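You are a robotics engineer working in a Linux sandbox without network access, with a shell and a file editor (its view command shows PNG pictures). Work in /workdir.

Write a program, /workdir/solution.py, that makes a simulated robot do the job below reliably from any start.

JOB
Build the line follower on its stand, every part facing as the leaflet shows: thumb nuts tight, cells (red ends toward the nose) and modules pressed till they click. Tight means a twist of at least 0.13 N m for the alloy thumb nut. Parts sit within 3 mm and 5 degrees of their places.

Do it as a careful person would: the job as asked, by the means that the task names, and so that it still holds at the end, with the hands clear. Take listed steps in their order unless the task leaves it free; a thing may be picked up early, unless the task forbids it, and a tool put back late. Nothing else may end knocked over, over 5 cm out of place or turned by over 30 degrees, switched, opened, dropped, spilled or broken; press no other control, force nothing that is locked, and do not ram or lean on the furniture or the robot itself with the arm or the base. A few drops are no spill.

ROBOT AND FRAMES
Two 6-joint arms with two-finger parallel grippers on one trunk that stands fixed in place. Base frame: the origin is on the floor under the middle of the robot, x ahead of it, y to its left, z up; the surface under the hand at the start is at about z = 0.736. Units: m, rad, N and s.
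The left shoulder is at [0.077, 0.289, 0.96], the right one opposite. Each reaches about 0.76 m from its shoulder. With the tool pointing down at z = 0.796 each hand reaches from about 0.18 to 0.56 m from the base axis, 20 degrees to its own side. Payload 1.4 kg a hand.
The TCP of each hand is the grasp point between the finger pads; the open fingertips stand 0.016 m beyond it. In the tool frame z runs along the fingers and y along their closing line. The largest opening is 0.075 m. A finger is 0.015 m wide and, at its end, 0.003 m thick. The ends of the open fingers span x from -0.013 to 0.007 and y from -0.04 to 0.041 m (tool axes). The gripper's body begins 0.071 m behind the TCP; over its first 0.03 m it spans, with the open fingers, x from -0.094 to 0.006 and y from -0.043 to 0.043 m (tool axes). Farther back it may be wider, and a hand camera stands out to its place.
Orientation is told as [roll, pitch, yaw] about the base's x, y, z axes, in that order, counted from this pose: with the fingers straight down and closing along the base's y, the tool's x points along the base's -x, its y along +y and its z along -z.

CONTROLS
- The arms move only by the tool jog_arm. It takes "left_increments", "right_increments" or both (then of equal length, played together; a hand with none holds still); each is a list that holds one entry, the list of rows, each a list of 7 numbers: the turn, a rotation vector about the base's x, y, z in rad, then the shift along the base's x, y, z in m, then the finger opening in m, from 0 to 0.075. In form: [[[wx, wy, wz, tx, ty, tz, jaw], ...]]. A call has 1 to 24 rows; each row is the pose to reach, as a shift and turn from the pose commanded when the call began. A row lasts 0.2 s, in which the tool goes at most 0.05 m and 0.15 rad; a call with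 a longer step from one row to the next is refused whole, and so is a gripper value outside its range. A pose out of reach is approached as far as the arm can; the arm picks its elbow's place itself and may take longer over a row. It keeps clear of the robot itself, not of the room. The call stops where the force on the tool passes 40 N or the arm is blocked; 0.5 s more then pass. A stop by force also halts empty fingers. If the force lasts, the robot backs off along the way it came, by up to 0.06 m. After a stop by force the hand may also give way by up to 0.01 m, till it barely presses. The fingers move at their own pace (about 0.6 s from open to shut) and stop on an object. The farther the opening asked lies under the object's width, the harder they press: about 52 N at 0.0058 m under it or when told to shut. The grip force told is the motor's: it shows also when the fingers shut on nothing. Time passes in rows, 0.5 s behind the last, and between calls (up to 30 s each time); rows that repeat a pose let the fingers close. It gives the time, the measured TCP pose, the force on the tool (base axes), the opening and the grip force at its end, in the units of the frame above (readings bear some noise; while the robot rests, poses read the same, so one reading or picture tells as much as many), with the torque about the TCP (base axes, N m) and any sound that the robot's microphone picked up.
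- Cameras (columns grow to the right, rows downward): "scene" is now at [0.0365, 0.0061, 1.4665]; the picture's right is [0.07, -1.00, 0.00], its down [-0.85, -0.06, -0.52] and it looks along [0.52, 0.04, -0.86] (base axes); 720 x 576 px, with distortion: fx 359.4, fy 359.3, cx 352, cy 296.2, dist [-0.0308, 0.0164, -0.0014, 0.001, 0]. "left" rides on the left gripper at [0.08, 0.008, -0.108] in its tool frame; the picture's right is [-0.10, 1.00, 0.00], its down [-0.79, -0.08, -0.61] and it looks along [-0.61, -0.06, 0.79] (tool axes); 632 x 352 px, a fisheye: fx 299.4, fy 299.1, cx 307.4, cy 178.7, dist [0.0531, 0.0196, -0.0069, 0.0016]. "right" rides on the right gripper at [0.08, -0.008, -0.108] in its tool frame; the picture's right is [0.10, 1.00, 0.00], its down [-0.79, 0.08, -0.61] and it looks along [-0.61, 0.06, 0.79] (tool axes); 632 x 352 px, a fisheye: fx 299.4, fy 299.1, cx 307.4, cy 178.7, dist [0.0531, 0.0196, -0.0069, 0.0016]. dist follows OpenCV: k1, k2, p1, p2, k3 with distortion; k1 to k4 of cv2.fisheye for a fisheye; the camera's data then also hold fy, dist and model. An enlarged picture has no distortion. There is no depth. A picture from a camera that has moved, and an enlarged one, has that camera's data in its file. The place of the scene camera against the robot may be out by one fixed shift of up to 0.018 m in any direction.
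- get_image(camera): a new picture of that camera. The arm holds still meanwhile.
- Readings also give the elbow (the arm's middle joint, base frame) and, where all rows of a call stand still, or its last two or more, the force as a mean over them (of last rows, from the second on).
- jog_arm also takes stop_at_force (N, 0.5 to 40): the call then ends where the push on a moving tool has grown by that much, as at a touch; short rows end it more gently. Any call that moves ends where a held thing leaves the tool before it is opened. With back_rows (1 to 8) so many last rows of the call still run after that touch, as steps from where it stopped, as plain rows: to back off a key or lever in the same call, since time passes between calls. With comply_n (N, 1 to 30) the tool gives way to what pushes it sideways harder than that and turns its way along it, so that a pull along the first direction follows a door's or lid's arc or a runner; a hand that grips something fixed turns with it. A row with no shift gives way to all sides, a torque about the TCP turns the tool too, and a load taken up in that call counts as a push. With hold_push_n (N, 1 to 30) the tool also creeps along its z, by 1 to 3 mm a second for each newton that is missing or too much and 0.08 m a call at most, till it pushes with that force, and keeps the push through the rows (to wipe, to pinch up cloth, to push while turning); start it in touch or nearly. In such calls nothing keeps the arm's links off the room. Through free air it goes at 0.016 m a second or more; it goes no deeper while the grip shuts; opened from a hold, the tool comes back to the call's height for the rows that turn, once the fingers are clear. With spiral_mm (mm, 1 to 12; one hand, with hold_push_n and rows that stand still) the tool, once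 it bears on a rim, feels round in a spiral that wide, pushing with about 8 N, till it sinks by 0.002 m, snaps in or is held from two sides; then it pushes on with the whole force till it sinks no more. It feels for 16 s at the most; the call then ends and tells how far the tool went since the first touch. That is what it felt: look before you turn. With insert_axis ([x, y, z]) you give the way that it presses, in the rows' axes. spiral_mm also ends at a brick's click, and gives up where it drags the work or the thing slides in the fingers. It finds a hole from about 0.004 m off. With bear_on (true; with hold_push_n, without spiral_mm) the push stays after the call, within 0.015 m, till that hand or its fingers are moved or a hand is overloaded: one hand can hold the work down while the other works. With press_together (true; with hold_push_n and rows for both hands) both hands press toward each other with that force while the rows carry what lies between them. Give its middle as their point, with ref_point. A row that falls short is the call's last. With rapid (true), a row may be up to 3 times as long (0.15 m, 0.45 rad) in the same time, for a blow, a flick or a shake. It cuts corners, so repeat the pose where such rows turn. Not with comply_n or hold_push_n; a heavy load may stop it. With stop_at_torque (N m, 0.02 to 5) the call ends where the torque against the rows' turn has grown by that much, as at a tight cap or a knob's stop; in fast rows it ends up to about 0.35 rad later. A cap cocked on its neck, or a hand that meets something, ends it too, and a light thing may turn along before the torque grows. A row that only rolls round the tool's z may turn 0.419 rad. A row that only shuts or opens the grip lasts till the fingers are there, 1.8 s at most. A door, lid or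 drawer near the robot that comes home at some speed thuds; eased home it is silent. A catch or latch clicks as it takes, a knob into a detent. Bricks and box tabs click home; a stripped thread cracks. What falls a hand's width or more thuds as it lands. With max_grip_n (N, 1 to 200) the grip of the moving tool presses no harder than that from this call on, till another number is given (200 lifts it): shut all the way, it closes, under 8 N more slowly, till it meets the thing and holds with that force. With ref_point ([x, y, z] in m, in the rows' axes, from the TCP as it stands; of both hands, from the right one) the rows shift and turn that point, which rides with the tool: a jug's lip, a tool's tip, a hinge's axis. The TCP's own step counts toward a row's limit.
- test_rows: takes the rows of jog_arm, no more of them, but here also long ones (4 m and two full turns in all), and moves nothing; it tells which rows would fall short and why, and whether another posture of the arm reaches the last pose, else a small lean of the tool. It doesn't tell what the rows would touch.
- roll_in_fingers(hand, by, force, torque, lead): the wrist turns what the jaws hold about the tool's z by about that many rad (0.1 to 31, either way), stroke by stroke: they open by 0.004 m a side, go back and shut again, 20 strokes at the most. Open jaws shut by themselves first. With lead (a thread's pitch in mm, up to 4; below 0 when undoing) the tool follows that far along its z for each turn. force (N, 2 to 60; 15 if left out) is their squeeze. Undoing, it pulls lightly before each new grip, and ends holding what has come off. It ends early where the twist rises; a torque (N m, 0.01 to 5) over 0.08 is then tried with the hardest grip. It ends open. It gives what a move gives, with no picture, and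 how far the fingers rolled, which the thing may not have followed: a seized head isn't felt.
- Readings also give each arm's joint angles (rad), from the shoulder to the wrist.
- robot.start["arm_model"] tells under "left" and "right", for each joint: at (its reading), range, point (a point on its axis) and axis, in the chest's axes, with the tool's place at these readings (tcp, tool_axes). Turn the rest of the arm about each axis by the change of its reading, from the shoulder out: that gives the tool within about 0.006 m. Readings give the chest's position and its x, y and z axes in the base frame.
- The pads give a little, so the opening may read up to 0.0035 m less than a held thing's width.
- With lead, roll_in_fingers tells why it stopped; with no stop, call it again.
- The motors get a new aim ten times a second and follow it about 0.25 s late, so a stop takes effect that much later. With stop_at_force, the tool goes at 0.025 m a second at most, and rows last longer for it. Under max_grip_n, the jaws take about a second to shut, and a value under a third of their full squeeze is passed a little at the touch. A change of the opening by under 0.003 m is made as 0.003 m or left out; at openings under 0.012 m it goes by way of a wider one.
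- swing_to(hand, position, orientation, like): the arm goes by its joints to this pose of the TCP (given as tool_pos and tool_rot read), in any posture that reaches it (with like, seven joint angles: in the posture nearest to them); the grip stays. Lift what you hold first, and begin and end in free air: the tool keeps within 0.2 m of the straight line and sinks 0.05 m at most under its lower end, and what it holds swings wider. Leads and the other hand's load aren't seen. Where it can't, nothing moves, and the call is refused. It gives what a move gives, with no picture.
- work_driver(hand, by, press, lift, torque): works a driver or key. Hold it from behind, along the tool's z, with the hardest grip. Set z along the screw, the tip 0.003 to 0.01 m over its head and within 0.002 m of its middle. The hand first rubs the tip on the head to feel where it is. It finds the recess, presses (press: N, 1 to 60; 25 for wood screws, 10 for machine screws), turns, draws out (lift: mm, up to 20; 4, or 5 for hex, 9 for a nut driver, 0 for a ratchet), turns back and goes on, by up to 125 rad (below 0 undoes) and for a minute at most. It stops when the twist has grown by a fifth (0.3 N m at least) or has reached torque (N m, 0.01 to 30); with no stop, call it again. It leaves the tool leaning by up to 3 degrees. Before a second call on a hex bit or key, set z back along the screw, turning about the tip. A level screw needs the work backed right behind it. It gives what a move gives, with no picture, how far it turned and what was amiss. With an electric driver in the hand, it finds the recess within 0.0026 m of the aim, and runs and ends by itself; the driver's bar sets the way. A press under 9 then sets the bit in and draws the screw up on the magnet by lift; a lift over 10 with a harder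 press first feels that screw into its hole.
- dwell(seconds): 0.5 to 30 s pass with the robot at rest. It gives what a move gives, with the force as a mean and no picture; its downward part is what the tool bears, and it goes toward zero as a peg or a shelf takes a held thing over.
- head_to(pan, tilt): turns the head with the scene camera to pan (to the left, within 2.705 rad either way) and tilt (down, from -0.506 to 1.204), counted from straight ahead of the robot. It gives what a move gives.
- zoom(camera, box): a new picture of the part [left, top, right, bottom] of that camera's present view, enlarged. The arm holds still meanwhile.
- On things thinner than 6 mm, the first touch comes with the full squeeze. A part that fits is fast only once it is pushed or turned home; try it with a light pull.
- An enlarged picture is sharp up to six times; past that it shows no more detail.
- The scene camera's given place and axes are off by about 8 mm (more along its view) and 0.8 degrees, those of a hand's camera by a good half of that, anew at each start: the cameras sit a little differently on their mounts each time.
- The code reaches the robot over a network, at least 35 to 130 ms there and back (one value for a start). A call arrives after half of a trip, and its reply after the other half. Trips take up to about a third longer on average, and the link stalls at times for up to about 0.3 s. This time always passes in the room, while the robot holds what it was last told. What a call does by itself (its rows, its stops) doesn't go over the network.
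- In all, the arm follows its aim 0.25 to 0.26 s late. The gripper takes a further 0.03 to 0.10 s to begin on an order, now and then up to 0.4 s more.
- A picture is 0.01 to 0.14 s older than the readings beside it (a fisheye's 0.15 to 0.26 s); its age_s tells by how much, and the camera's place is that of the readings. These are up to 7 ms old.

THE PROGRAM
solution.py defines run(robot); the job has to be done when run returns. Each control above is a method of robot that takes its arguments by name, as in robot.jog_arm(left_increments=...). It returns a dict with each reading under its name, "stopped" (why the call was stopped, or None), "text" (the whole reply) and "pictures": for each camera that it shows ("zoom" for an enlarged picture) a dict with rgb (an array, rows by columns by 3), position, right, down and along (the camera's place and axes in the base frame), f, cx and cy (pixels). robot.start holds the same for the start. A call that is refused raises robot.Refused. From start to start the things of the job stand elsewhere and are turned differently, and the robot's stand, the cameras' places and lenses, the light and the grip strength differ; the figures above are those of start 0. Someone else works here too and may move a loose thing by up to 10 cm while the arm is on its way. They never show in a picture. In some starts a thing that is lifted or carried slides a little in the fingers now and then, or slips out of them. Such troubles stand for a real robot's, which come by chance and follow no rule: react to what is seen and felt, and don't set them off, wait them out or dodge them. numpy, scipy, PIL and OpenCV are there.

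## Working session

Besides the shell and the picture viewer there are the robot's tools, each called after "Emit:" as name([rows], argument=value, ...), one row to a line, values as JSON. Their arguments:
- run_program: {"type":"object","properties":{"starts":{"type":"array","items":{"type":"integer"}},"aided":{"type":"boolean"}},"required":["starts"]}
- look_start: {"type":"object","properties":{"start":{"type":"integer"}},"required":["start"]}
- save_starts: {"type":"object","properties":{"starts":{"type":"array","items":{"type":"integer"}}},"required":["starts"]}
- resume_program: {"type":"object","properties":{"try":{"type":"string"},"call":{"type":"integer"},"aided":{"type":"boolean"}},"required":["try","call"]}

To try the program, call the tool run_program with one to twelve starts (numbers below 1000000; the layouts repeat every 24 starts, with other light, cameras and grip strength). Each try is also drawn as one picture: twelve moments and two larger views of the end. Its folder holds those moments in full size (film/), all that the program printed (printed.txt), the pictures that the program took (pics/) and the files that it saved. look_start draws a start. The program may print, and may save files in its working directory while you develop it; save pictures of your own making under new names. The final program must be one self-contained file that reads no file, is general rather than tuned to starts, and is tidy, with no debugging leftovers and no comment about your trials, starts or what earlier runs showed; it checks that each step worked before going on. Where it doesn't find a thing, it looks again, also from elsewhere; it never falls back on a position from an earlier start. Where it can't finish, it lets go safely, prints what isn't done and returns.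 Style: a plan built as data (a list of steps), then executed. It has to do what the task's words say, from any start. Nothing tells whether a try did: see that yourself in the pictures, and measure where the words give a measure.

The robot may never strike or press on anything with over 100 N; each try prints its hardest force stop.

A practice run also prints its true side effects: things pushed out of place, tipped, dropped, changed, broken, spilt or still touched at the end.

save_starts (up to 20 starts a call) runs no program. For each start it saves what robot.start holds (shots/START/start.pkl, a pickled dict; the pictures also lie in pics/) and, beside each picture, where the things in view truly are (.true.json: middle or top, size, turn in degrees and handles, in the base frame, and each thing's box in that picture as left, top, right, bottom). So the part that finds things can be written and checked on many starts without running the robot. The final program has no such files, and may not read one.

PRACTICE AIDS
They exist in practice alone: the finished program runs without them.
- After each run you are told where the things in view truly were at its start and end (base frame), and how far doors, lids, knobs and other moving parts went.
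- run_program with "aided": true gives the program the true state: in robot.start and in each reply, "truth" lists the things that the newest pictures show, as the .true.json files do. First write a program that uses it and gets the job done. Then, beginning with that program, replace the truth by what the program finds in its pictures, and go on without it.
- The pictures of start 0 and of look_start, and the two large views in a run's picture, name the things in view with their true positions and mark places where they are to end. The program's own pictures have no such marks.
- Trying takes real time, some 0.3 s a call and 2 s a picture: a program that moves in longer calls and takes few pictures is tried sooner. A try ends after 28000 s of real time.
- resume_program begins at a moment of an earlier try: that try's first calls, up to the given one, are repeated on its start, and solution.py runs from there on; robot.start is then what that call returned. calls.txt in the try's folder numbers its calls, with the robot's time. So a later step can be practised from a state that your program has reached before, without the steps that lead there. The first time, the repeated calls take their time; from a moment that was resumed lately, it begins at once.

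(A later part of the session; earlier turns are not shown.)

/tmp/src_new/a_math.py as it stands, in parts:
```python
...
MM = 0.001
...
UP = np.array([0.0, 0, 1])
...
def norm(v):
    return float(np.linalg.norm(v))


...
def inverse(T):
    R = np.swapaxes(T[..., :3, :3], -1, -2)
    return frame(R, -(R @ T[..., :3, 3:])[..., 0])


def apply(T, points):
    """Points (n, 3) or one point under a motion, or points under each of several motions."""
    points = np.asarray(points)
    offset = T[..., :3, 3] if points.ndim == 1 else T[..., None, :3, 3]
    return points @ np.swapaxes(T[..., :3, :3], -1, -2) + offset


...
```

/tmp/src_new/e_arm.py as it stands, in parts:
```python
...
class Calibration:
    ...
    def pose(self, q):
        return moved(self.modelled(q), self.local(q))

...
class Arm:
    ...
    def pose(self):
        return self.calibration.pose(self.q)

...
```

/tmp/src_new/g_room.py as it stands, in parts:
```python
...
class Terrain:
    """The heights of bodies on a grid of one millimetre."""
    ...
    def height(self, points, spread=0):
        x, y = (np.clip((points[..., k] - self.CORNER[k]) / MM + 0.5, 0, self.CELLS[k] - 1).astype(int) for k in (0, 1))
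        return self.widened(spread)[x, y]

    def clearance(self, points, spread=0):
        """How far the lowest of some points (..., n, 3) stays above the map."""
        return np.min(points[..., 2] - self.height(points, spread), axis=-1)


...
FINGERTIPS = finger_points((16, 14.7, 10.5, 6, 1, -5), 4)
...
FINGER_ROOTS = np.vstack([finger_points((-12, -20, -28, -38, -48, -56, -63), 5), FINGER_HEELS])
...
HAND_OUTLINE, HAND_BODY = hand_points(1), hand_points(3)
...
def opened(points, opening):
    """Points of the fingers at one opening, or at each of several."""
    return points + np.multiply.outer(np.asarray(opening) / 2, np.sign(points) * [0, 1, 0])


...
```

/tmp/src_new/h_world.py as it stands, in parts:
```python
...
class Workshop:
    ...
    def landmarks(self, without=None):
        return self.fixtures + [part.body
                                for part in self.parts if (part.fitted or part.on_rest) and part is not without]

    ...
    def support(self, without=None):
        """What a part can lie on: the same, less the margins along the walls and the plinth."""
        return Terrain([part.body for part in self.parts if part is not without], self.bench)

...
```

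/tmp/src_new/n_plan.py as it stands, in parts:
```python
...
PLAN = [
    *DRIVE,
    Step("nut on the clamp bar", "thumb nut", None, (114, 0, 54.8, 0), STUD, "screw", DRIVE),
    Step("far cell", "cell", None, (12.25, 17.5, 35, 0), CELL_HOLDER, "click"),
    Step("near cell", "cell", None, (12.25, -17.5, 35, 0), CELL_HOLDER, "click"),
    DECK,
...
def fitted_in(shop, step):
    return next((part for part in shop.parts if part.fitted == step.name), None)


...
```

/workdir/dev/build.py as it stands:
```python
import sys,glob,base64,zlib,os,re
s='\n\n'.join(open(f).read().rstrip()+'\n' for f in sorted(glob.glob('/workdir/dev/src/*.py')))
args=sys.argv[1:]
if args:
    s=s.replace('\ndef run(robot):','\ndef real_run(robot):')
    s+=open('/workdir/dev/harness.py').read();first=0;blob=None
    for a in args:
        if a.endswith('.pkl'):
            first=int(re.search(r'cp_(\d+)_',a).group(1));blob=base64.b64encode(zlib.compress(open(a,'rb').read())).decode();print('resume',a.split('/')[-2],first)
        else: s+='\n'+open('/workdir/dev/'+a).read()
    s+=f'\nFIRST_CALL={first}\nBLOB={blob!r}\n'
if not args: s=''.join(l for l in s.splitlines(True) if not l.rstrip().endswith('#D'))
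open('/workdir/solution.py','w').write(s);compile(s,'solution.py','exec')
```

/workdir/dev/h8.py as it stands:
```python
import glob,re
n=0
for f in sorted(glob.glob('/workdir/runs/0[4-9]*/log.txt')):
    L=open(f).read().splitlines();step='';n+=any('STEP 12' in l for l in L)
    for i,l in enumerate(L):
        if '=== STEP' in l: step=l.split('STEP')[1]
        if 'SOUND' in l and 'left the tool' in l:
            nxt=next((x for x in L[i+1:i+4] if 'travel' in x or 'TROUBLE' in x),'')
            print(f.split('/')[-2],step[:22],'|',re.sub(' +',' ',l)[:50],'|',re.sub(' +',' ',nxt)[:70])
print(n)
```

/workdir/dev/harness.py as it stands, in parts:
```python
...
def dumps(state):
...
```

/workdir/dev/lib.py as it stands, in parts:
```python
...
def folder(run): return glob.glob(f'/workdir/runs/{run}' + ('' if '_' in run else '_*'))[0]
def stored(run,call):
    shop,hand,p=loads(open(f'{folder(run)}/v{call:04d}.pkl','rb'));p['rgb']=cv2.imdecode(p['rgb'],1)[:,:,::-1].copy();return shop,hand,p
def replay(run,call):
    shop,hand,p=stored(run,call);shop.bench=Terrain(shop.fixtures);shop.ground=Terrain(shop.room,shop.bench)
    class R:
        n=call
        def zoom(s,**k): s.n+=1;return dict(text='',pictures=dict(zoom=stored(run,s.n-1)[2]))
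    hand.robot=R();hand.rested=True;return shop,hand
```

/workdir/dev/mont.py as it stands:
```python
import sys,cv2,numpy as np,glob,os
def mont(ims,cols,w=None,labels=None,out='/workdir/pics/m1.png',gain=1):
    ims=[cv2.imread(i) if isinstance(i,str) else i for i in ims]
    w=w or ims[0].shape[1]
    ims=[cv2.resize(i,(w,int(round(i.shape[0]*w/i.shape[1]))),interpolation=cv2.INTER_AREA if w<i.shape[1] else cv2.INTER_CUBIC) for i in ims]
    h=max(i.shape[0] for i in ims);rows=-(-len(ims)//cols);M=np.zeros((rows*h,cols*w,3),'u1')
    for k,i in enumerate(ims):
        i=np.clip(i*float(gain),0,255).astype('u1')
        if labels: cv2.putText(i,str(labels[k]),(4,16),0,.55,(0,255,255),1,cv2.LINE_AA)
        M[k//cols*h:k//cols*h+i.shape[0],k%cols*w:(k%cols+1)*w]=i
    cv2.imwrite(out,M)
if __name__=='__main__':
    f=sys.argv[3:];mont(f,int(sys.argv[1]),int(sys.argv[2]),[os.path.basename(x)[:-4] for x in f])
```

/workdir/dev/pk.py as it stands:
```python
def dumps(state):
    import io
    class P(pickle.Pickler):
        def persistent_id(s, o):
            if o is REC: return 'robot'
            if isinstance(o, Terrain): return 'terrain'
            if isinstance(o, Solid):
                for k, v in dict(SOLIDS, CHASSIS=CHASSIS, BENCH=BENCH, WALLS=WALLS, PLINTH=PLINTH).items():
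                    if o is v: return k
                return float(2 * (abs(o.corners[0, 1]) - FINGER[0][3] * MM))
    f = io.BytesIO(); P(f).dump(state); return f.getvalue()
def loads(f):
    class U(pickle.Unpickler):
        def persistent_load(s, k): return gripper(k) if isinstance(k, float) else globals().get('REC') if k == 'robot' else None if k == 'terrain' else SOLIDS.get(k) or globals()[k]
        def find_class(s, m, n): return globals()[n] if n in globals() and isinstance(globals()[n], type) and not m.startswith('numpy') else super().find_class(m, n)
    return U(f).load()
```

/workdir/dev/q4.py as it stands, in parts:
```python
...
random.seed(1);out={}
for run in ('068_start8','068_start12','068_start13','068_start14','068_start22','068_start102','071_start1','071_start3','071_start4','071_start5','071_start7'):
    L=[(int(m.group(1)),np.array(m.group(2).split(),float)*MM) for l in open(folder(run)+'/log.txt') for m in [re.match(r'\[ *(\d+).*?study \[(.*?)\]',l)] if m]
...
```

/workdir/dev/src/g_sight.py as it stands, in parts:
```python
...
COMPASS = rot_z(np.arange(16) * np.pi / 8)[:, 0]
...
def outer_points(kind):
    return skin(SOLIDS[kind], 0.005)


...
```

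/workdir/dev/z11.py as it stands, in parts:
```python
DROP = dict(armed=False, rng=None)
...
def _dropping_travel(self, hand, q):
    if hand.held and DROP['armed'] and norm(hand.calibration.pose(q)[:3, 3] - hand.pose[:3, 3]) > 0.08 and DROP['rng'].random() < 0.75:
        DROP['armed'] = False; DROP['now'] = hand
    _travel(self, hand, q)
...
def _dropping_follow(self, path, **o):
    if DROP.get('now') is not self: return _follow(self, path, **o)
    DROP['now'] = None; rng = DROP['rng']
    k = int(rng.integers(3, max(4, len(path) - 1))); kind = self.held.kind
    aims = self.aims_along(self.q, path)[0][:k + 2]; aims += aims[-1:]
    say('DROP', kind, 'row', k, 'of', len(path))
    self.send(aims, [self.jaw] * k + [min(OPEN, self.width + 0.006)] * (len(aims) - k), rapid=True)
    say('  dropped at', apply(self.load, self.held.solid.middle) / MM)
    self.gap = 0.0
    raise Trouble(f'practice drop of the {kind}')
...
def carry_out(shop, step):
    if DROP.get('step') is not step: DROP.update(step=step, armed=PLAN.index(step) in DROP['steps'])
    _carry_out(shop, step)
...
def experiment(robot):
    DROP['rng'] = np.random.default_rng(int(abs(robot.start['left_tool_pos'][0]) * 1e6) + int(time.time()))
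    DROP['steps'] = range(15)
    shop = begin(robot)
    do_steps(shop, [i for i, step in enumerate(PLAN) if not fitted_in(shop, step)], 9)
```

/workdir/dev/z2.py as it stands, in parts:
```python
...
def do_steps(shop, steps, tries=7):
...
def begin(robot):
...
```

```bash
cd /workdir/dev; cat > q8.py <<'E'
from lib import *
shop,hand=replay('071_start1',156)
class H: held=hand.held;load=hand.held.pose;pose=hand.held.pose@inverse(hand.hold);width=hand.width
print(H.load,H.pose,[(p.kind,(p.middle/MM).round()) for p in shop.parts if norm(p.middle-H.held.middle)<.12])
hand=H
load = apply(hand.load, outer_points(hand.held.kind))
fingers = apply(hand.pose, np.vstack([opened(np.vstack([FINGERTIPS, FINGER_ROOTS]), hand.width), HAND_OUTLINE]))
ways = np.multiply.outer(np.arange(0, 46, 3) * MM, COMPASS)
points = np.vstack([load, fingers]) + ways[..., None, :] + OVERHANG * UP
covered = shop.support().height(points, 1) > points[..., 2]
print((points[0,0][covered[0,0]]/MM).round())
print(np.logical_or.accumulate(np.any(covered & ~covered[0], axis=-1)).argmax(0))
print((Terrain(shop.landmarks()[1:]).clearance(points[..., :len(load), :], 2)>0).argmax(0))
E
python q8.py; ./L 071_start1 160 | sed -n '/^\[14[5-9]/,/^\[160/p' | grep -vE "nudge|study" | tail -12
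```

```text
[[ 0.341 -0.94   0.002 -0.001]
 [-0.94  -0.341  0.005 -0.062]
 [-0.004 -0.004 -1.     0.005]
 [ 0.     0.     0.     1.   ]] [[ 0.94   0.341 -0.002 -0.   ]
 [ 0.341 -0.94   0.004 -0.061]
 [-0.    -0.004 -1.     0.018]
 [ 0.     0.     0.     1.   ]] [('cell', array([  -4., -172.,   -3.])), ('driver', array([106., -97.,   9.])), ('thumb nut', array([-24., -88.,   6.]))]
[[-23. -79.   9.]
 [-23. -79.   3.]
 [-28. -81.   9.]
 [-28. -81.   3.]
 [-33. -83.   9.]
 [-33. -83.   3.]]
[2 2 2 1 1 1 1 1 1 2 1 1 1 1 1 2]
[0 0 0 0 0 0 0 0 0 0 0 0 0 0 0 0]
[894 1629s] look 0.55 253 [-0.04 0.03 0.07 -0. -0.11 -0.05]
[894 1629s] held 0.43 [-0.02 -0.08 0.01 -0.04 -0. 0.]
[894 1629s] seen [-1.16 0.2 -0.2 -0.17 -0.36 1.49]
[895 1633s] SOUND heard: snap None
[895 1633s] pressed 26 1 [-1.23 0.24 -0.2 0.03 -0.05 0.36] [0.21 1.11 1.21]
[896 1637s] pressed 31 1 [-1.42 0.25 -0.22 0.26 -0.36 0.3] [-1.98 -2.58 -0.52]
[899 1639s] look 0.59 308 [0.1 -0.02 0.11 -0.47 0.06 0.1]
[899 1639s] located line sensor 0.71 [-0.35 0.05 -0.1 0.01 0.58 -0.41]
[899 1639s] TRUTH line [-114.3 -28.6 33.5] y180 t0 line [-114.2 29.6 33.5] y-0 t0 chass [-0.3 0. 37.5] y-0 t0
[899 1639s] done 14 68 s 45 calls
[901 1645s] travel left 15 to [-465.72 -297.97 335.84] miss [-0.14 0.21 0.06 0.13 -3. 0.86] None
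[903 1647s] travel right 1 to [228.72 -238.73 334.86] miss [-0.29 -0.04 0.1 -0.79 -0.99 -0.42] None
```

```bash
cd /workdir/dev; cat > mkcp.py <<'E'
from lib import *
run,c=sys.argv[1],int(sys.argv[2]);REC=object()
shop,hand,p=stored(run,c)
for h in shop.hands: h.oriented=True
open(f'{folder(run)}/cp_{c:04d}_view.pkl','wb').write(dumps(shop))
E
python mkcp.py 071_start179 99; cat > z12.py <<'E'
def experiment(robot):
    shop = begin(robot)
    do_steps(shop, [i for i, step in enumerate(PLAN) if not fitted_in(shop, step)][:1])
E
python build.py z2.py z12.py ../runs/071_start179/cp_0099_view.pkl
```

```text
resume 071_start179 99Traceback (most recent call last):
  File "/workdir/dev/mkcp.py", line 5, in <module>
    open(f'{folder(run)}/cp_{c:04d}_view.pkl','wb').write(dumps(shop))
                                                          ~~~~~^^^^^^
  File "<string>", line 11, in dumps
  File "<string>", line 5, in persistent_id
NameError: name 'REC' is not defined
```

Emit:
resume_program(try="071_start179", call=99, aided=true)

```text
start 179: the program ran to its end; ended at 279 s after 0 calls; force stops 0; side effects: none; picture: runs/072_start179/film.png
truly, at the start (base frame, m): drive unit middle [0.643, 0.293, 0.792], turned -101.0 degrees; drive unit middle [0.624, 0.195, 0.792], turned -101.0 degrees; clamp bar middle [0.621, 0.376, 0.775], turned -101.0 degrees; upper deck middle [0.576, -0.293, 0.776], turned -101.0 degrees; lithium cell middle [0.469, 0.245, 0.765], turned 180.0 degrees; line sensor middle [0.631, -0.162, 0.767], turned -106.0 degrees; lithium cell middle [0.535, 0.204, 0.769], turned -101.0 degrees; line sensor middle [0.399, -0.116, 0.755], turned 143.0 degrees; alloy thumb nut middle [0.487, 0.039, 0.766], turned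 -165.0 degrees; alloy thumb nut middle [0.449, -0.018, 0.766], turned -130.0 degrees; alloy thumb nut middle [0.252, -0.238, 0.754], turned 53.0 degrees; controller board middle [0.424, -0.47, 0.755], turned 103.0 degrees; driver module middle [0.481, -0.253, 0.769], turned -53.0 degrees; buzzer module middle [0.535, -0.472, 0.757], turned -93.0 degrees; range sensor middle [0.367, -0.217, 0.756], turned 24.0 degrees; robot chassis middle [0.565, -0.015, 0.797], turned -101.0 degrees
truly, at the end (base frame, m): drive unit middle [0.643, 0.293, 0.792], turned -101.0 degrees; drive unit middle [0.658, 0.132, 0.792], turned 161.0 degrees; clamp bar middle [0.621, 0.376, 0.775], turned -101.0 degrees; upper deck middle [0.576, -0.293, 0.776], turned -101.0 degrees; lithium cell middle [0.469, 0.245, 0.765], turned 180.0 degrees; line sensor middle [0.357, 0.008, 0.755], turned -41.0 degrees; lithium cell middle [0.535, 0.204, 0.769], turned -101.0 degrees; line sensor middle [0.399, -0.116, 0.755], turned 143.0 degrees; alloy thumb nut middle [0.487, 0.039, 0.766], turned -165.0 degrees; alloy thumb nut middle [0.449, -0.018, 0.766], turned -130.0 degrees; alloy thumb nut middle [0.252, -0.238, 0.754], turned 53.0 degrees; controller board middle [0.424, -0.47, 0.755], turned 103.0 degrees; driver module middle [0.481, -0.253, 0.769], turned -53.0 degrees; buzzer module middle [0.535, -0.472, 0.757], turned -93.0 degrees; range sensor middle [0.367, -0.217, 0.756], turned 24.0 degrees; robot chassis middle [0.564, -0.015, 0.797], turned -101.0 degrees
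Traceback (most recent call last):
  File "solution.py", line 3253, in run
    try: experiment(REC)
         ~~~~~~~~~~^^^^^
  File "solution.py", line 3297, in experiment
    shop = begin(robot)
  File "solution.py", line 3281, in begin
    shop = restore(BLOB)
  File "solution.py", line 3243, in restore
    shop = loads(io.BytesIO(zlib.decompress(base64.b64decode(blob)))); shop.bench = Terrain(shop.fixtures); shop.ground = Terrain(shop.room, shop.bench); globals()['SHOP'] = shop
  File "solution.py", line 3239, in loads
    return U(f).load()
           ~~~~~~~~~^^
EOFError: Ran out of input

calls 99 sim 279 real 0
```

```bash
cd /workdir/dev; sed -i 's/;REC=object()/;import lib;lib.REC=object()/' mkcp.py; python mkcp.py 071_start179 99 && python - <<'E'
import pickletools,collections
b=open('/workdir/runs/071_start179/cp_0099_view.pkl','rb').read();print(len(b), b.count(b'robot'))
E
sed -n 52,70p harness.py
```

```text
38256 2
def restore(blob):
    import io
    shop = loads(io.BytesIO(zlib.decompress(base64.b64decode(blob)))); shop.bench = Terrain(shop.fixtures); shop.ground = Terrain(shop.room, shop.bench); globals()['SHOP'] = shop
    return shop
def run(robot):
    global REC
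    REC = Rec(robot); REC.calls = FIRST_CALL
    import sys, types
    me = sys.modules.setdefault(__name__, types.ModuleType(__name__))
    for k, v in list(globals().items()):
        if isinstance(v, type) and not hasattr(me, k): setattr(me, k, v)
    t0 = time.time()
    try: experiment(REC)
    except Exception: print(traceback.format_exc()[-1200:]); LOG.write(traceback.format_exc())
    print('calls', REC.calls, 'sim', round(REC.t), 'real', round(time.time() - t0))
    pickle.dump(REC.log, open('log.pkl', 'wb')); LOG.close()
```

```bash
cd /workdir/dev; python build.py z2.py z12.py ../runs/071_start179/cp_0099_view.pkl
```

```text
resume 071_start179 99
```

Emit:
resume_program(try="071_start179", call=99, aided=true)

```text
start 179: the program ran to its end; ended at 396 s after 63 calls; force stops 0; side effects: none; picture: runs/073_start179/film.png
truly, at the start (base frame, m): drive unit middle [0.643, 0.293, 0.792], turned -101.0 degrees; drive unit middle [0.624, 0.195, 0.792], turned -101.0 degrees; clamp bar middle [0.621, 0.376, 0.775], turned -101.0 degrees; upper deck middle [0.576, -0.293, 0.776], turned -101.0 degrees; lithium cell middle [0.469, 0.245, 0.765], turned 180.0 degrees; line sensor middle [0.631, -0.162, 0.767], turned -106.0 degrees; lithium cell middle [0.535, 0.204, 0.769], turned -101.0 degrees; line sensor middle [0.399, -0.116, 0.755], turned 143.0 degrees; alloy thumb nut middle [0.487, 0.039, 0.766], turned -165.0 degrees; alloy thumb nut middle [0.449, -0.018, 0.766], turned -130.0 degrees; alloy thumb nut middle [0.252, -0.238, 0.754], turned 53.0 degrees; controller board middle [0.424, -0.47, 0.755], turned 103.0 degrees; driver module middle [0.481, -0.253, 0.769], turned -53.0 degrees; buzzer module middle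 [0.535, -0.472, 0.757], turned -93.0 degrees; range sensor middle [0.367, -0.217, 0.756], turned 24.0 degrees; robot chassis middle [0.565, -0.015, 0.797], turned -101.0 degrees
truly, at the end (base frame, m): drive unit middle [0.643, 0.293, 0.792], turned -101.0 degrees; drive unit middle [0.503, -0.118, 0.796], turned -101.0 degrees; clamp bar middle [0.621, 0.376, 0.775], turned -101.0 degrees; upper deck middle [0.576, -0.293, 0.776], turned -101.0 degrees; lithium cell middle [0.469, 0.245, 0.765], turned 180.0 degrees; line sensor middle [0.357, 0.008, 0.755], turned -41.0 degrees; lithium cell middle [0.535, 0.204, 0.769], turned -101.0 degrees; line sensor middle [0.399, -0.116, 0.755], turned 143.0 degrees; alloy thumb nut middle [0.487, 0.039, 0.766], turned -165.0 degrees; alloy thumb nut middle [0.449, -0.018, 0.766], turned -130.0 degrees; alloy thumb nut middle [0.252, -0.238, 0.754], turned 53.0 degrees; controller board middle [0.424, -0.47, 0.755], turned 103.0 degrees; driver module middle [0.481, -0.253, 0.769], turned -53.0 degrees; buzzer module middle [0.535, -0.472, 0.757], turned -93.0 degrees; range sensor middle [0.367, -0.217, 0.756], turned 24.0 degrees
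calls 162 sim 396 real 175
```

```bash
cd /workdir/dev; ./L 073_start179 150 | grep -E "WAY|TROUBLE|start |TRUTH|gripped|held" | head -14; python h8.py 2>&1 | tail -30 | cut -c1-170
```

```text
[106 284s] start drive unit 9.09 left width 24.6 40.6 skew 0.0 along [0.5 0.59 -0.64] tip [2.05 -39.98 -2.44] 43
[112 325s] gripped 24.3 of 24.6 54.2
[112 325s] WAY OUT drive unit [-9. -0. 0.]
[115 328s] held 0.62 [-0. -0.03 0.04 0.64 -0. -1.27]
[117 333s] held 0.86 [-0.02 -0.54 -0.02 -0.52 -0.02 0.81]
[120 338s] start drive unit 1.21 right width 8.0 24.0 skew 0.0 along [0.14 -0.25 -0.96] tip [12.64 -61.5 13.81] 43
[125 347s] start drive unit 0.86 right width 8.0 24.0 skew 0.0 along [0.15 -0.25 -0.96] tip [12.64 -61.5 13.81] 43
[132 357s] gripped 7.5 of 8.0 55.1
[134 359s] held 0.75 [0.08 -1.1 0.04 0.15 0.11 -0.08]
[136 362s] held 0.76 [0.1 0.09 -0.11 -0.03 -0.02 0.02]
[138 364s] held 0.66 [-0.04 -0.22 0.03 0.04 -0. -0.01]
[142 369s] held 0.65 [0.04 -0.15 -0.03 -0.04 -0.01 -0.05]
[152 381s] held 0.68 [-0.01 0.11 0.06 0.02 -0.03 0.03]
[154 385s] held 0.76 [-0.04 0.71 0.21 -0.05 0. 0.1]
046_start32  5 near cell | [433 724s] SOUND stopped in row 4 (left hand): the | [434 725s] TROUBLE the cell slipped out of the fingers
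047_start51  1 far drive unit | [118 277s] SOUND stopped in row 5 (right hand): th | [119 278s] TROUBLE the drive unit slipped out of the fingers
047_start53  1 far drive unit | [93 192s] SOUND stopped in row 4 (left hand): the  | [94 192s] TROUBLE the drive unit slipped out of the fingers
047_start57  0 near drive unit | [79 184s] SOUND stopped in row 6 (left hand): the  | [80 185s] TROUBLE the drive unit slipped out of the fingers
048_start60  6 upper deck | [296 564s] SOUND stopped in row 18 (right hand): t | [297 565s] TROUBLE the deck slipped out of the fingers
048_start66  6 upper deck | [397 735s] SOUND stopped in row 1 (left hand): the | [398 736s] TROUBLE the deck slipped out of the fingers
048_start68  7 front nut on the de | [539 960s] SOUND stopped in row 11 (left hand): th | [540 961s] TROUBLE the fingers have lost the thumb nut
049_start63  6 upper deck | [314 624s] SOUND stopped in row 4 (left hand): the | [315 625s] TROUBLE the deck slipped out of the fingers
049_start66  1 far drive unit | [98 227s] SOUND stopped in row 7 (left hand): the  | [99 228s] TROUBLE the drive unit slipped out of the fingers
049_start80  2 clamp bar | [113 218s] SOUND stopped in row 4 (left hand): the | [114 219s] TROUBLE the clamp bar slipped out of the fingers
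049_start85  14 near line sensor | [817 1473s] SOUND stopped in row 13 (left hand): t | [818 1474s] TROUBLE the line sensor slipped out of the fingers
049_start86  1 far drive unit | [81 204s] SOUND stopped in row 4 (left hand): the  | [82 204s] TROUBLE the drive unit slipped out of the fingers
049_start95  0 near drive unit | [52 155s] SOUND stopped in row 5 (left hand): the  | [53 156s] TROUBLE the drive unit slipped out of the fingers
050_start73  5 near cell | [265 444s] SOUND stopped in row 4 (right hand): th | [266 445s] TROUBLE the cell slipped out of the fingers
050_start83  0 near drive unit | [80 178s] SOUND stopped in row 8 (left hand): the  | [81 179s] TROUBLE the drive unit slipped out of the fingers
050_start94  1 far drive unit | [115 253s] SOUND stopped in row 8 (right hand): th | [116 254s] TROUBLE the drive unit slipped out of the fingers
057_start102  8 rear nut on the dec | [501 1319s] SOUND stopped in row 8 (left hand): th | [502 1320s] TROUBLE the thumb nut slipped out of the fingers
066_start12  6 upper deck | [304 572s] SOUND stopped in row 7 (right hand): th | [305 573s] TROUBLE the deck slipped out of the fingers
068_start15  3 nut on the clamp ba | [275 580s] SOUND stopped in row 1 (left hand): the | [277 583s] travel left 7 to [108.2 -9.07 84.36] miss [-0.9 0.34 0.22 -
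071_start7  1 far drive unit | [89 187s] SOUND stopped in row 4 (left hand): the  | [90 188s] TROUBLE the drive unit slipped out of the fingers
77
```

```bash
cd /workdir/dev; python - <<'E'
s=open('z11.py').read()
s=s.replace("DROP['armed'] = False; DROP['now']","DROP['armed'] -= 1; DROP['now']").replace("armed=PLAN.index(step) in DROP['steps']","armed=list(DROP['steps']).count(PLAN.index(step))").replace("< 0.75:","< 0.95:")
s=s.replace("DROP['steps'] = range(15)","DROP['steps'] = [0, 1, 2, 4, 5, 6, 6]").replace("if not fitted_in(shop, step)], 9)","if not fitted_in(shop, step) and i <= max(DROP['steps'])], 9)")
s=s.replace("k = int(rng.integers(3, max(4, len(path) - 1)))","k = int(rng.integers(2, max(4, len(path) - 3)))")
open('z11.py','w').write(s)
E
python build.py z2.py z11.py; df -h /workdir | tail -1
```

```text
/dev/vda        252G   20G   62G  25% /
```

Emit:
run_program(starts=[9,10,11,16,17,18,20,21], aided=true)

```text
start 9: the program ran to its end; ended at 1126 s after 498 calls; force stops 0; side effects: none; picture: runs/074_start9/film.png
truly, at the start (base frame, m): drive unit middle [0.533, 0.276, 0.791], turned -90.0 degrees; drive unit middle [0.534, 0.176, 0.791], turned -90.0 degrees; clamp bar middle [0.495, 0.352, 0.774], turned -90.0 degrees; upper deck middle [0.584, -0.312, 0.775], turned -90.0 degrees; lithium cell middle [0.528, 0.426, 0.756], turned 21.0 degrees; line sensor middle [0.618, -0.117, 0.766], turned -115.0 degrees; lithium cell middle [0.633, 0.167, 0.768], turned -56.0 degrees; line sensor middle [0.636, -0.432, 0.766], turned -151.0 degrees; alloy thumb nut middle [0.562, -0.2, 0.765], turned 126.0 degrees; alloy thumb nut middle [0.406, -0.236, 0.765], turned -30.0 degrees; alloy thumb nut middle [0.329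, -0.041, 0.753], turned 143.0 degrees; controller board middle [0.42, -0.457, 0.766], turned -178.0 degrees; driver module middle [0.396, -0.147, 0.768], turned -122.0 degrees; buzzer module middle [0.651, -0.341, 0.768], turned 133.0 degrees; range sensor middle [0.382, -0.301, 0.764], turned -180.0 degrees
truly, at the end (base frame, m): drive unit middle [0.477, -0.156, 0.795], turned -90.0 degrees; drive unit middle [0.559, -0.156, 0.795], turned -90.0 degrees; clamp bar middle [0.518, -0.156, 0.81], turned 90.0 degrees; upper deck middle [0.517, -0.054, 0.817], turned -90.0 degrees; lithium cell middle [0.535, -0.054, 0.794], turned -89.0 degrees; line sensor middle [0.297, -0.125, 0.754], turned -59.0 degrees; lithium cell middle [0.5, -0.054, 0.794], turned -89.0 degrees; line sensor middle [0.636, -0.432, 0.766], turned -151.0 degrees; alloy thumb nut middle [0.563, -0.2, 0.765], turned 126.0 degrees; alloy thumb nut middle [0.518, -0.156, 0.819], turned -103.0 degrees; alloy thumb nut middle [0.328, -0.055, 0.753], turned 161.0 degrees; controller board middle [0.42, -0.457, 0.766], turned -178.0 degrees; driver module middle [0.396, -0.147, 0.768], turned -122.0 degrees; buzzer module middle [0.651, -0.341, 0.768], turned 133.0 degrees; range sensor middle [0.38, -0.3, 0.763], turned -180.0 degrees
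TROUBLE the cell is no longer where it was
TROUBLE there is no way to grip the cell
calls 498 sim 1126 real 2028

start 10: the program ran to its end; ended at 1039 s after 491 calls; force stops 0; side effects: none; picture: runs/074_start10/film.png
truly, at the start (base frame, m): drive unit middle [0.466, 0.317, 0.791], turned -80.0 degrees; drive unit middle [0.483, 0.219, 0.791], turned -80.0 degrees; clamp bar middle [0.415, 0.386, 0.774], turned -80.0 degrees; upper deck middle [0.614, -0.254, 0.775], turned -80.0 degrees; lithium cell middle [0.335, 0.424, 0.764], turned 118.0 degrees; line sensor middle [0.622, -0.088, 0.766], turned -166.0 degrees; lithium cell middle [0.391, 0.139, 0.768], turned -73.0 degrees; line sensor middle [0.634, -0.387, 0.766], turned -73.0 degrees; alloy thumb nut middle [0.476, -0.202, 0.765], turned 177.0 degrees; alloy thumb nut middle [0.293, -0.031, 0.753], turned 128.0 degrees; alloy thumb nut middle [0.398, -0.051, 0.765], turned -153.0 degrees; controller board middle [0.394, -0.157, 0.763], turned 102.0 degrees; driver module middle [0.389, -0.277, 0.756], turned -24.0 degrees; buzzer module middle [0.679, -0.231, 0.768], turned 148.0 degrees; range sensor middle [0.582, -0.441, 0.755], turned 101.0 degrees; robot chassis middle [0.503, 0.002, 0.796], turned -80.0 degrees
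truly, at the end (base frame, m): drive unit middle [0.564, -0.103, 0.795], turned 100.0 degrees; drive unit middle [0.483, -0.118, 0.795], turned -80.0 degrees; clamp bar middle [0.524, -0.11, 0.81], turned -80.0 degrees; upper deck middle [0.505, -0.01, 0.817], turned -80.0 degrees; lithium cell middle [0.488, -0.013, 0.794], turned -80.0 degrees; line sensor middle [0.291, -0.119, 0.754], turned -80.0 degrees; lithium cell middle [0.522, -0.007, 0.794], turned -80.0 degrees; line sensor middle [0.634, -0.387, 0.766], turned -73.0 degrees; alloy thumb nut middle [0.523, -0.111, 0.819], turned 108.0 degrees; alloy thumb nut middle [0.293, -0.031, 0.753], turned 128.0 degrees; alloy thumb nut middle [0.398, -0.051, 0.765], turned -153.0 degrees; controller board middle [0.392, -0.158, 0.762], turned 100.0 degrees; driver module middle [0.389, -0.277, 0.756], turned -24.0 degrees; buzzer module middle [0.68, -0.231, 0.768], turned 148.0 degrees; range sensor middle [0.582, -0.441, 0.755], turned 101.0 degrees
calls 491 sim 1039 real 1908

start 11: the program ran to its end; ended at 1273 s after 649 calls; force stops 0; side effects: none; picture: runs/074_start11/film.png
truly, at the start (base frame, m): drive unit middle [0.643, 0.293, 0.792], turned -101.0 degrees; drive unit middle [0.624, 0.195, 0.792], turned -101.0 degrees; clamp bar middle [0.621, 0.376, 0.775], turned -101.0 degrees; upper deck middle [0.576, -0.293, 0.776], turned -101.0 degrees; lithium cell middle [0.469, 0.245, 0.765], turned 180.0 degrees; line sensor middle [0.631, -0.162, 0.767], turned -106.0 degrees; lithium cell middle [0.535, 0.204, 0.769], turned -101.0 degrees; line sensor middle [0.399, -0.116, 0.755], turned 143.0 degrees; alloy thumb nut middle [0.487, 0.039, 0.766], turned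 -165.0 degrees; alloy thumb nut middle [0.449, -0.018, 0.766], turned -130.0 degrees; alloy thumb nut middle [0.252, -0.238, 0.754], turned 53.0 degrees; controller board middle [0.424, -0.47, 0.755], turned 103.0 degrees; driver module middle [0.481, -0.253, 0.769], turned -53.0 degrees; buzzer module middle [0.535, -0.472, 0.757], turned -93.0 degrees; range sensor middle [0.367, -0.217, 0.756], turned 24.0 degrees; robot chassis middle [0.565, -0.015, 0.797], turned -101.0 degrees
truly, at the end (base frame, m): drive unit middle [0.582, -0.135, 0.796], turned -102.0 degrees; drive unit middle [0.502, -0.119, 0.796], turned -101.0 degrees; clamp bar middle [0.541, -0.127, 0.811], turned -102.0 degrees; upper deck middle [0.562, -0.027, 0.818], turned -101.0 degrees; lithium cell middle [0.579, -0.03, 0.795], turned -101.0 degrees; line sensor middle [0.357, 0.007, 0.755], turned -41.0 degrees; lithium cell middle [0.545, -0.023, 0.795], turned -102.0 degrees; line sensor middle [0.399, -0.116, 0.755], turned 143.0 degrees; alloy thumb nut middle [0.488, 0.039, 0.766], turned -165.0 degrees; alloy thumb nut middle [0.449, -0.018, 0.766], turned -130.0 degrees; alloy thumb nut middle [0.542, -0.127, 0.82], turned 8.0 degrees; controller board middle [0.424, -0.47, 0.755], turned 103.0 degrees; driver module middle [0.481, -0.253, 0.769], turned -53.0 degrees; buzzer module middle [0.535, -0.472, 0.757], turned -93.0 degrees; range sensor middle [0.367, -0.217, 0.756], turned 24.0 degrees
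TROUBLE the cell does not go into its seat
TROUBLE the cell has slid in the fingers
TROUBLE the fingers do not get round the deck
TROUBLE the deck does not show in the fingers
calls 649 sim 1273 real 2419

start 16: the program ran to its end; ended at 1643 s after 799 calls; force stops 0; side effects: none; picture: runs/074_start16/film.png
truly, at the start (base frame, m): drive unit middle [0.615, 0.276, 0.784], turned -102.0 degrees; drive unit middle [0.593, 0.179, 0.784], turned -102.0 degrees; clamp bar middle [0.595, 0.36, 0.766], turned -103.0 degrees; upper deck middle [0.534, -0.308, 0.768], turned -103.0 degrees; lithium cell middle [0.509, 0.324, 0.76], turned 91.0 degrees; line sensor middle [0.611, -0.15, 0.758], turned -175.0 degrees; lithium cell middle [0.505, 0.19, 0.76], turned -103.0 degrees; line sensor middle [0.378, 0.04, 0.746], turned 4.0 degrees; alloy thumb nut middle [0.476, -0.213, 0.757], turned -103.0 degrees; alloy thumb nut middle [0.448, 0.067, 0.757], turned 166.0 degrees; alloy thumb nut middle [0.408, -0.398, 0.757], turned -156.0 degrees; controller board middle [0.403, -0.503, 0.746], turned -85.0 degrees; driver module middle [0.517, -0.458, 0.76], turned -166.0 degrees; buzzer module middle [0.616, -0.364, 0.761], turned 136.0 degrees; range sensor middle [0.355, -0.291, 0.759], turned -19.0 degrees; robot chassis middle [0.529, -0.029, 0.789], turned -103.0 degrees
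truly, at the end (base frame, m): drive unit middle [0.544, -0.149, 0.788], turned -103.0 degrees; drive unit middle [0.465, -0.132, 0.788], turned 79.0 degrees; clamp bar middle [0.504, -0.14, 0.803], turned 77.0 degrees; upper deck middle [0.527, -0.04, 0.81], turned -103.0 degrees; lithium cell middle [0.509, -0.037, 0.786], turned -103.0 degrees; line sensor middle [0.285, -0.013, 0.746], turned 162.0 degrees; lithium cell middle [0.543, -0.044, 0.786], turned -103.0 degrees; line sensor middle [0.378, 0.04, 0.746], turned 3.0 degrees; alloy thumb nut middle [0.476, -0.213, 0.757], turned -103.0 degrees; alloy thumb nut middle [0.448, 0.068, 0.757], turned 166.0 degrees; alloy thumb nut middle [0.504, -0.14, 0.812], turned 123.0 degrees; controller board middle [0.403, -0.503, 0.746], turned -85.0 degrees; driver module middle [0.517, -0.458, 0.76], turned -166.0 degrees; buzzer module middle [0.616, -0.364, 0.761], turned 136.0 degrees; range sensor middle [0.355, -0.291, 0.759], turned -19.0 degrees
TROUBLE the drive unit is no longer where it was
TROUBLE the clamp bar is never where it was seen
TROUBLE the clamp bar is never where it was seen
TROUBLE the clamp bar is never where it was seen
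TROUBLE there is no way to grip the clamp bar
TROUBLE the clamp bar is never where it was seen
TROUBLE the deck does not sit right
calls 799 sim 1643 real 2934

start 17: the program ran to its end; ended at 2536 s after 1317 calls; force stops 0; side effects: lf cell0 is still touched; picture: runs/074_start17/film.png
truly, at the start (base frame, m): drive unit middle [0.581, 0.223, 0.785], turned -97.0 degrees; drive unit middle [0.569, 0.124, 0.785], turned -97.0 degrees; clamp bar middle [0.554, 0.304, 0.767], turned -97.0 degrees; upper deck middle [0.554, -0.366, 0.769], turned -97.0 degrees; lithium cell middle [0.372, -0.049, 0.75], turned 90.0 degrees; line sensor middle [0.427, -0.254, 0.759], turned -97.0 degrees; lithium cell middle [0.48, 0.127, 0.762], turned -97.0 degrees; line sensor middle [0.324, -0.307, 0.747], turned -129.0 degrees; alloy thumb nut middle [0.644, -0.079, 0.758], turned 74.0 degrees; alloy thumb nut middle [0.312, -0.419, 0.746], turned 65.0 degrees; alloy thumb nut middle [0.348, -0.45, 0.758], turned 158.0 degrees; controller board middle [0.388, -0.531, 0.747], turned 70.0 degrees; driver module middle [0.447, -0.488, 0.761], turned -150.0 degrees; buzzer module middle [0.329, -0.282, 0.748], turned -124.0 degrees; range sensor middle [0.493, -0.559, 0.748], turned -68.0 degrees; robot chassis middle [0.524, -0.089, 0.79], turned -97.0 degrees
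truly, at the end (base frame, m): drive unit middle [0.549, -0.208, 0.789], turned 83.0 degrees; drive unit middle [0.469, -0.197, 0.789], turned -98.0 degrees; clamp bar middle [0.509, -0.202, 0.804], turned -98.0 degrees; upper deck middle [0.522, -0.1, 0.811], turned -98.0 degrees; lithium cell middle [0.013, -0.112, 0.149], turned -139.0 degrees; line sensor middle [0.427, -0.254, 0.759], turned -97.0 degrees; lithium cell middle [0.54, -0.103, 0.788], turned -98.0 degrees; line sensor middle [0.324, -0.307, 0.747], turned -129.0 degrees; alloy thumb nut middle [0.509, -0.202, 0.813], turned -116.0 degrees; alloy thumb nut middle [0.312, -0.419, 0.746], turned 65.0 degrees; alloy thumb nut middle [0.348, -0.45, 0.758], turned 158.0 degrees; controller board middle [0.388, -0.531, 0.747], turned 70.0 degrees; driver module middle [0.447, -0.488, 0.761], turned -150.0 degrees; buzzer module middle [0.329, -0.282, 0.748], turned -124.0 degrees; range sensor middle [0.493, -0.559, 0.748], turned -68.0 degrees
TROUBLE the fingers do not get round the clamp bar
TROUBLE the right hand was stopped on its way: out of reach
TROUBLE the right hand was stopped on its way: out of reach
TROUBLE the right hand was stopped on its way: out of reach
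TROUBLE no cell is to be found
TROUBLE no cell is to be found
TROUBLE no cell is to be found
TROUBLE no cell is to be found
TROUBLE no cell is to be found
TROUBLE no cell is to be found
TROUBLE the right hand was stopped on its way: out of reach
TROUBLE the right hand was stopped on its way: out of reach
TROUBLE the right hand was stopped on its way: out of reach
FAILED at step 5
calls 1317 sim 2536 real 3871

start 18: the program ran to its end; ended at 2827 s after 1228 calls; force stops 0; side effects: lf cell0 on the floor; picture: runs/074_start18/film.png
truly, at the start (base frame, m): drive unit middle [0.469, 0.491, 0.787], turned -79.0 degrees; drive unit middle [0.488, 0.393, 0.787], turned -79.0 degrees; clamp bar middle [0.417, 0.56, 0.769], turned -79.0 degrees; upper deck middle [0.629, -0.076, 0.771], turned -79.0 degrees; lithium cell middle [0.351, 0.619, 0.751], turned -133.0 degrees; line sensor middle [0.633, 0.134, 0.761], turned -172.0 degrees; lithium cell middle [0.403, 0.368, 0.763], turned -79.0 degrees; line sensor middle [0.621, -0.236, 0.761], turned 69.0 degrees; alloy thumb nut middle [0.487, -0.041, 0.76], turned -87.0 degrees; alloy thumb nut middle [0.43, -0.071, 0.76], turned -68.0 degrees; alloy thumb nut middle [0.677, -0.194, 0.76], turned 18.0 degrees; controller board middle [0.443, -0.281, 0.749], turned -35.0 degrees; driver module middle [0.71, -0.123, 0.763], turned -165.0 degrees; buzzer module middle [0.418, -0.23, 0.751], turned -109.0 degrees; range sensor middle [0.373, 0.022, 0.75], turned 13.0 degrees; robot chassis middle [0.513, 0.177, 0.791], turned -79.0 degrees
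truly, at the end (base frame, m): drive unit middle [0.574, 0.073, 0.791], turned 101.0 degrees; drive unit middle [0.494, 0.057, 0.79], turned -79.0 degrees; clamp bar middle [0.534, 0.065, 0.806], turned -78.0 degrees; upper deck middle [0.515, 0.166, 0.813], turned -79.0 degrees; lithium cell middle [0.282, 0.008, 0.011], turned 6.0 degrees; line sensor middle [0.311, 0.117, 0.749], turned 71.0 degrees; lithium cell middle [0.532, 0.168, 0.789], turned -79.0 degrees; line sensor middle [0.621, -0.236, 0.761], turned 69.0 degrees; alloy thumb nut middle [0.487, -0.041, 0.76], turned -87.0 degrees; alloy thumb nut middle [0.534, 0.065, 0.815], turned 98.0 degrees; alloy thumb nut middle [0.677, -0.194, 0.76], turned 18.0 degrees; controller board middle [0.443, -0.281, 0.749], turned -35.0 degrees; driver module middle [0.71, -0.123, 0.763], turned -165.0 degrees; buzzer module middle [0.418, -0.23, 0.751], turned -109.0 degrees; range sensor middle [0.373, 0.022, 0.75], turned 13.0 degrees
TROUBLE the cell does not go into its seat
TROUBLE no cell is to be found
TROUBLE no cell is to be found
TROUBLE no cell is to be found
TROUBLE no cell is to be found
TROUBLE no cell is to be found
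TROUBLE no cell is to be found
TROUBLE no cell is to be found
TROUBLE no cell is to be found
FAILED at step 5
calls 1228 sim 2827 real 4284

start 20: the program ran to its end; ended at 1474 s after 721 calls; force stops 0; side effects: none; picture: runs/074_start20/film.png
truly, at the start (base frame, m): drive unit middle [0.472, 0.401, 0.775], turned -79.0 degrees; drive unit middle [0.49, 0.303, 0.775], turned -79.0 degrees; clamp bar middle [0.421, 0.47, 0.758], turned -80.0 degrees; upper deck middle [0.625, -0.168, 0.759], turned -80.0 degrees; lithium cell middle [0.338, 0.34, 0.752], turned -139.0 degrees; line sensor middle [0.63, 0.119, 0.75], turned 119.0 degrees; lithium cell middle [0.404, 0.279, 0.752], turned -80.0 degrees; line sensor middle [0.415, -0.251, 0.738], turned -153.0 degrees; alloy thumb nut middle [0.659, 0.024, 0.749], turned 35.0 degrees; alloy thumb nut middle [0.3, -0.251, 0.737], turned 133.0 degrees; alloy thumb nut middle [0.663, -0.384, 0.737], turned 174.0 degrees; controller board middle [0.496, -0.381, 0.738], turned -16.0 degrees; driver module middle [0.514, -0.174, 0.752], turned -180.0 degrees; buzzer module middle [0.687, -0.267, 0.752], turned 170.0 degrees; range sensor middle [0.559, -0.257, 0.751], turned -36.0 degrees; robot chassis middle [0.512, 0.086, 0.78], turned -80.0 degrees
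truly, at the end (base frame, m): drive unit middle [0.574, -0.018, 0.779], turned 100.0 degrees; drive unit middle [0.493, -0.032, 0.779], turned -80.0 degrees; clamp bar middle [0.533, -0.025, 0.794], turned 99.0 degrees; upper deck middle [0.515, 0.075, 0.801], turned -80.0 degrees; lithium cell middle [0.498, 0.072, 0.778], turned -80.0 degrees; line sensor middle [0.664, 0.087, 0.75], turned -173.0 degrees; lithium cell middle [0.532, 0.078, 0.778], turned -80.0 degrees; line sensor middle [0.415, -0.251, 0.738], turned -153.0 degrees; alloy thumb nut middle [0.533, -0.025, 0.803], turned -143.0 degrees; alloy thumb nut middle [0.3, -0.251, 0.737], turned 133.0 degrees; alloy thumb nut middle [0.663, -0.384, 0.737], turned 174.0 degrees; controller board middle [0.496, -0.381, 0.738], turned -16.0 degrees; driver module middle [0.514, -0.174, 0.752], turned -180.0 degrees; buzzer module middle [0.687, -0.267, 0.752], turned 170.0 degrees; range sensor middle [0.558, -0.257, 0.751], turned -36.0 degrees
TROUBLE the fingers do not get round the drive unit
TROUBLE the drive unit has slid in the fingers
TROUBLE the clamp bar is never where it was seen
TROUBLE the fingers do not get round the clamp bar
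TROUBLE the fingers do not get round the clamp bar
TROUBLE the fingers do not get round the clamp bar
calls 721 sim 1474 real 2703

start 21: the program ran to its end; ended at 818 s after 427 calls; force stops 0; side effects: none; picture: runs/074_start21/film.png
truly, at the start (base frame, m): drive unit middle [0.456, 0.486, 0.785], turned -78.0 degrees; drive unit middle [0.477, 0.388, 0.785], turned -78.0 degrees; clamp bar middle [0.404, 0.554, 0.768], turned -78.0 degrees; upper deck middle [0.623, -0.08, 0.769], turned -78.0 degrees; lithium cell middle [0.325, 0.255, 0.756], turned 165.0 degrees; line sensor middle [0.478, -0.025, 0.76], turned 161.0 degrees; lithium cell middle [0.568, 0.357, 0.762], turned -62.0 degrees; line sensor middle [0.363, 0.018, 0.748], turned -79.0 degrees; alloy thumb nut middle [0.433, 0.071, 0.759], turned 100.0 degrees; alloy thumb nut middle [0.325, 0.192, 0.747], turned -2.0 degrees; alloy thumb nut middle [0.575, -0.222, 0.759], turned -170.0 degrees; controller board middle [0.699, -0.125, 0.76], turned -100.0 degrees; driver module middle [0.634, -0.267, 0.75], turned -156.0 degrees; buzzer module middle [0.372, 0.054, 0.75], turned 83.0 degrees; range sensor middle [0.387, -0.072, 0.749], turned -22.0 degrees; robot chassis middle [0.504, 0.172, 0.79], turned -78.0 degrees
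truly, at the end (base frame, m): drive unit middle [0.566, 0.069, 0.789], turned -78.0 degrees; drive unit middle [0.486, 0.052, 0.789], turned 102.0 degrees; clamp bar middle [0.526, 0.06, 0.804], turned -76.0 degrees; upper deck middle [0.506, 0.161, 0.811], turned -78.0 degrees; lithium cell middle [0.488, 0.157, 0.788], turned -79.0 degrees; line sensor middle [0.478, -0.025, 0.76], turned 161.0 degrees; lithium cell middle [0.523, 0.164, 0.788], turned -79.0 degrees; line sensor middle [0.363, 0.018, 0.748], turned -79.0 degrees; alloy thumb nut middle [0.421, 0.071, 0.759], turned 85.0 degrees; alloy thumb nut middle [0.526, 0.061, 0.813], turned -134.0 degrees; alloy thumb nut middle [0.575, -0.222, 0.759], turned -170.0 degrees; controller board middle [0.699, -0.125, 0.76], turned -100.0 degrees; driver module middle [0.634, -0.267, 0.75], turned -156.0 degrees; buzzer module middle [0.372, 0.054, 0.75], turned 83.0 degrees; range sensor middle [0.387, -0.072, 0.749], turned -22.0 degrees
calls 427 sim 818 real 1541
```

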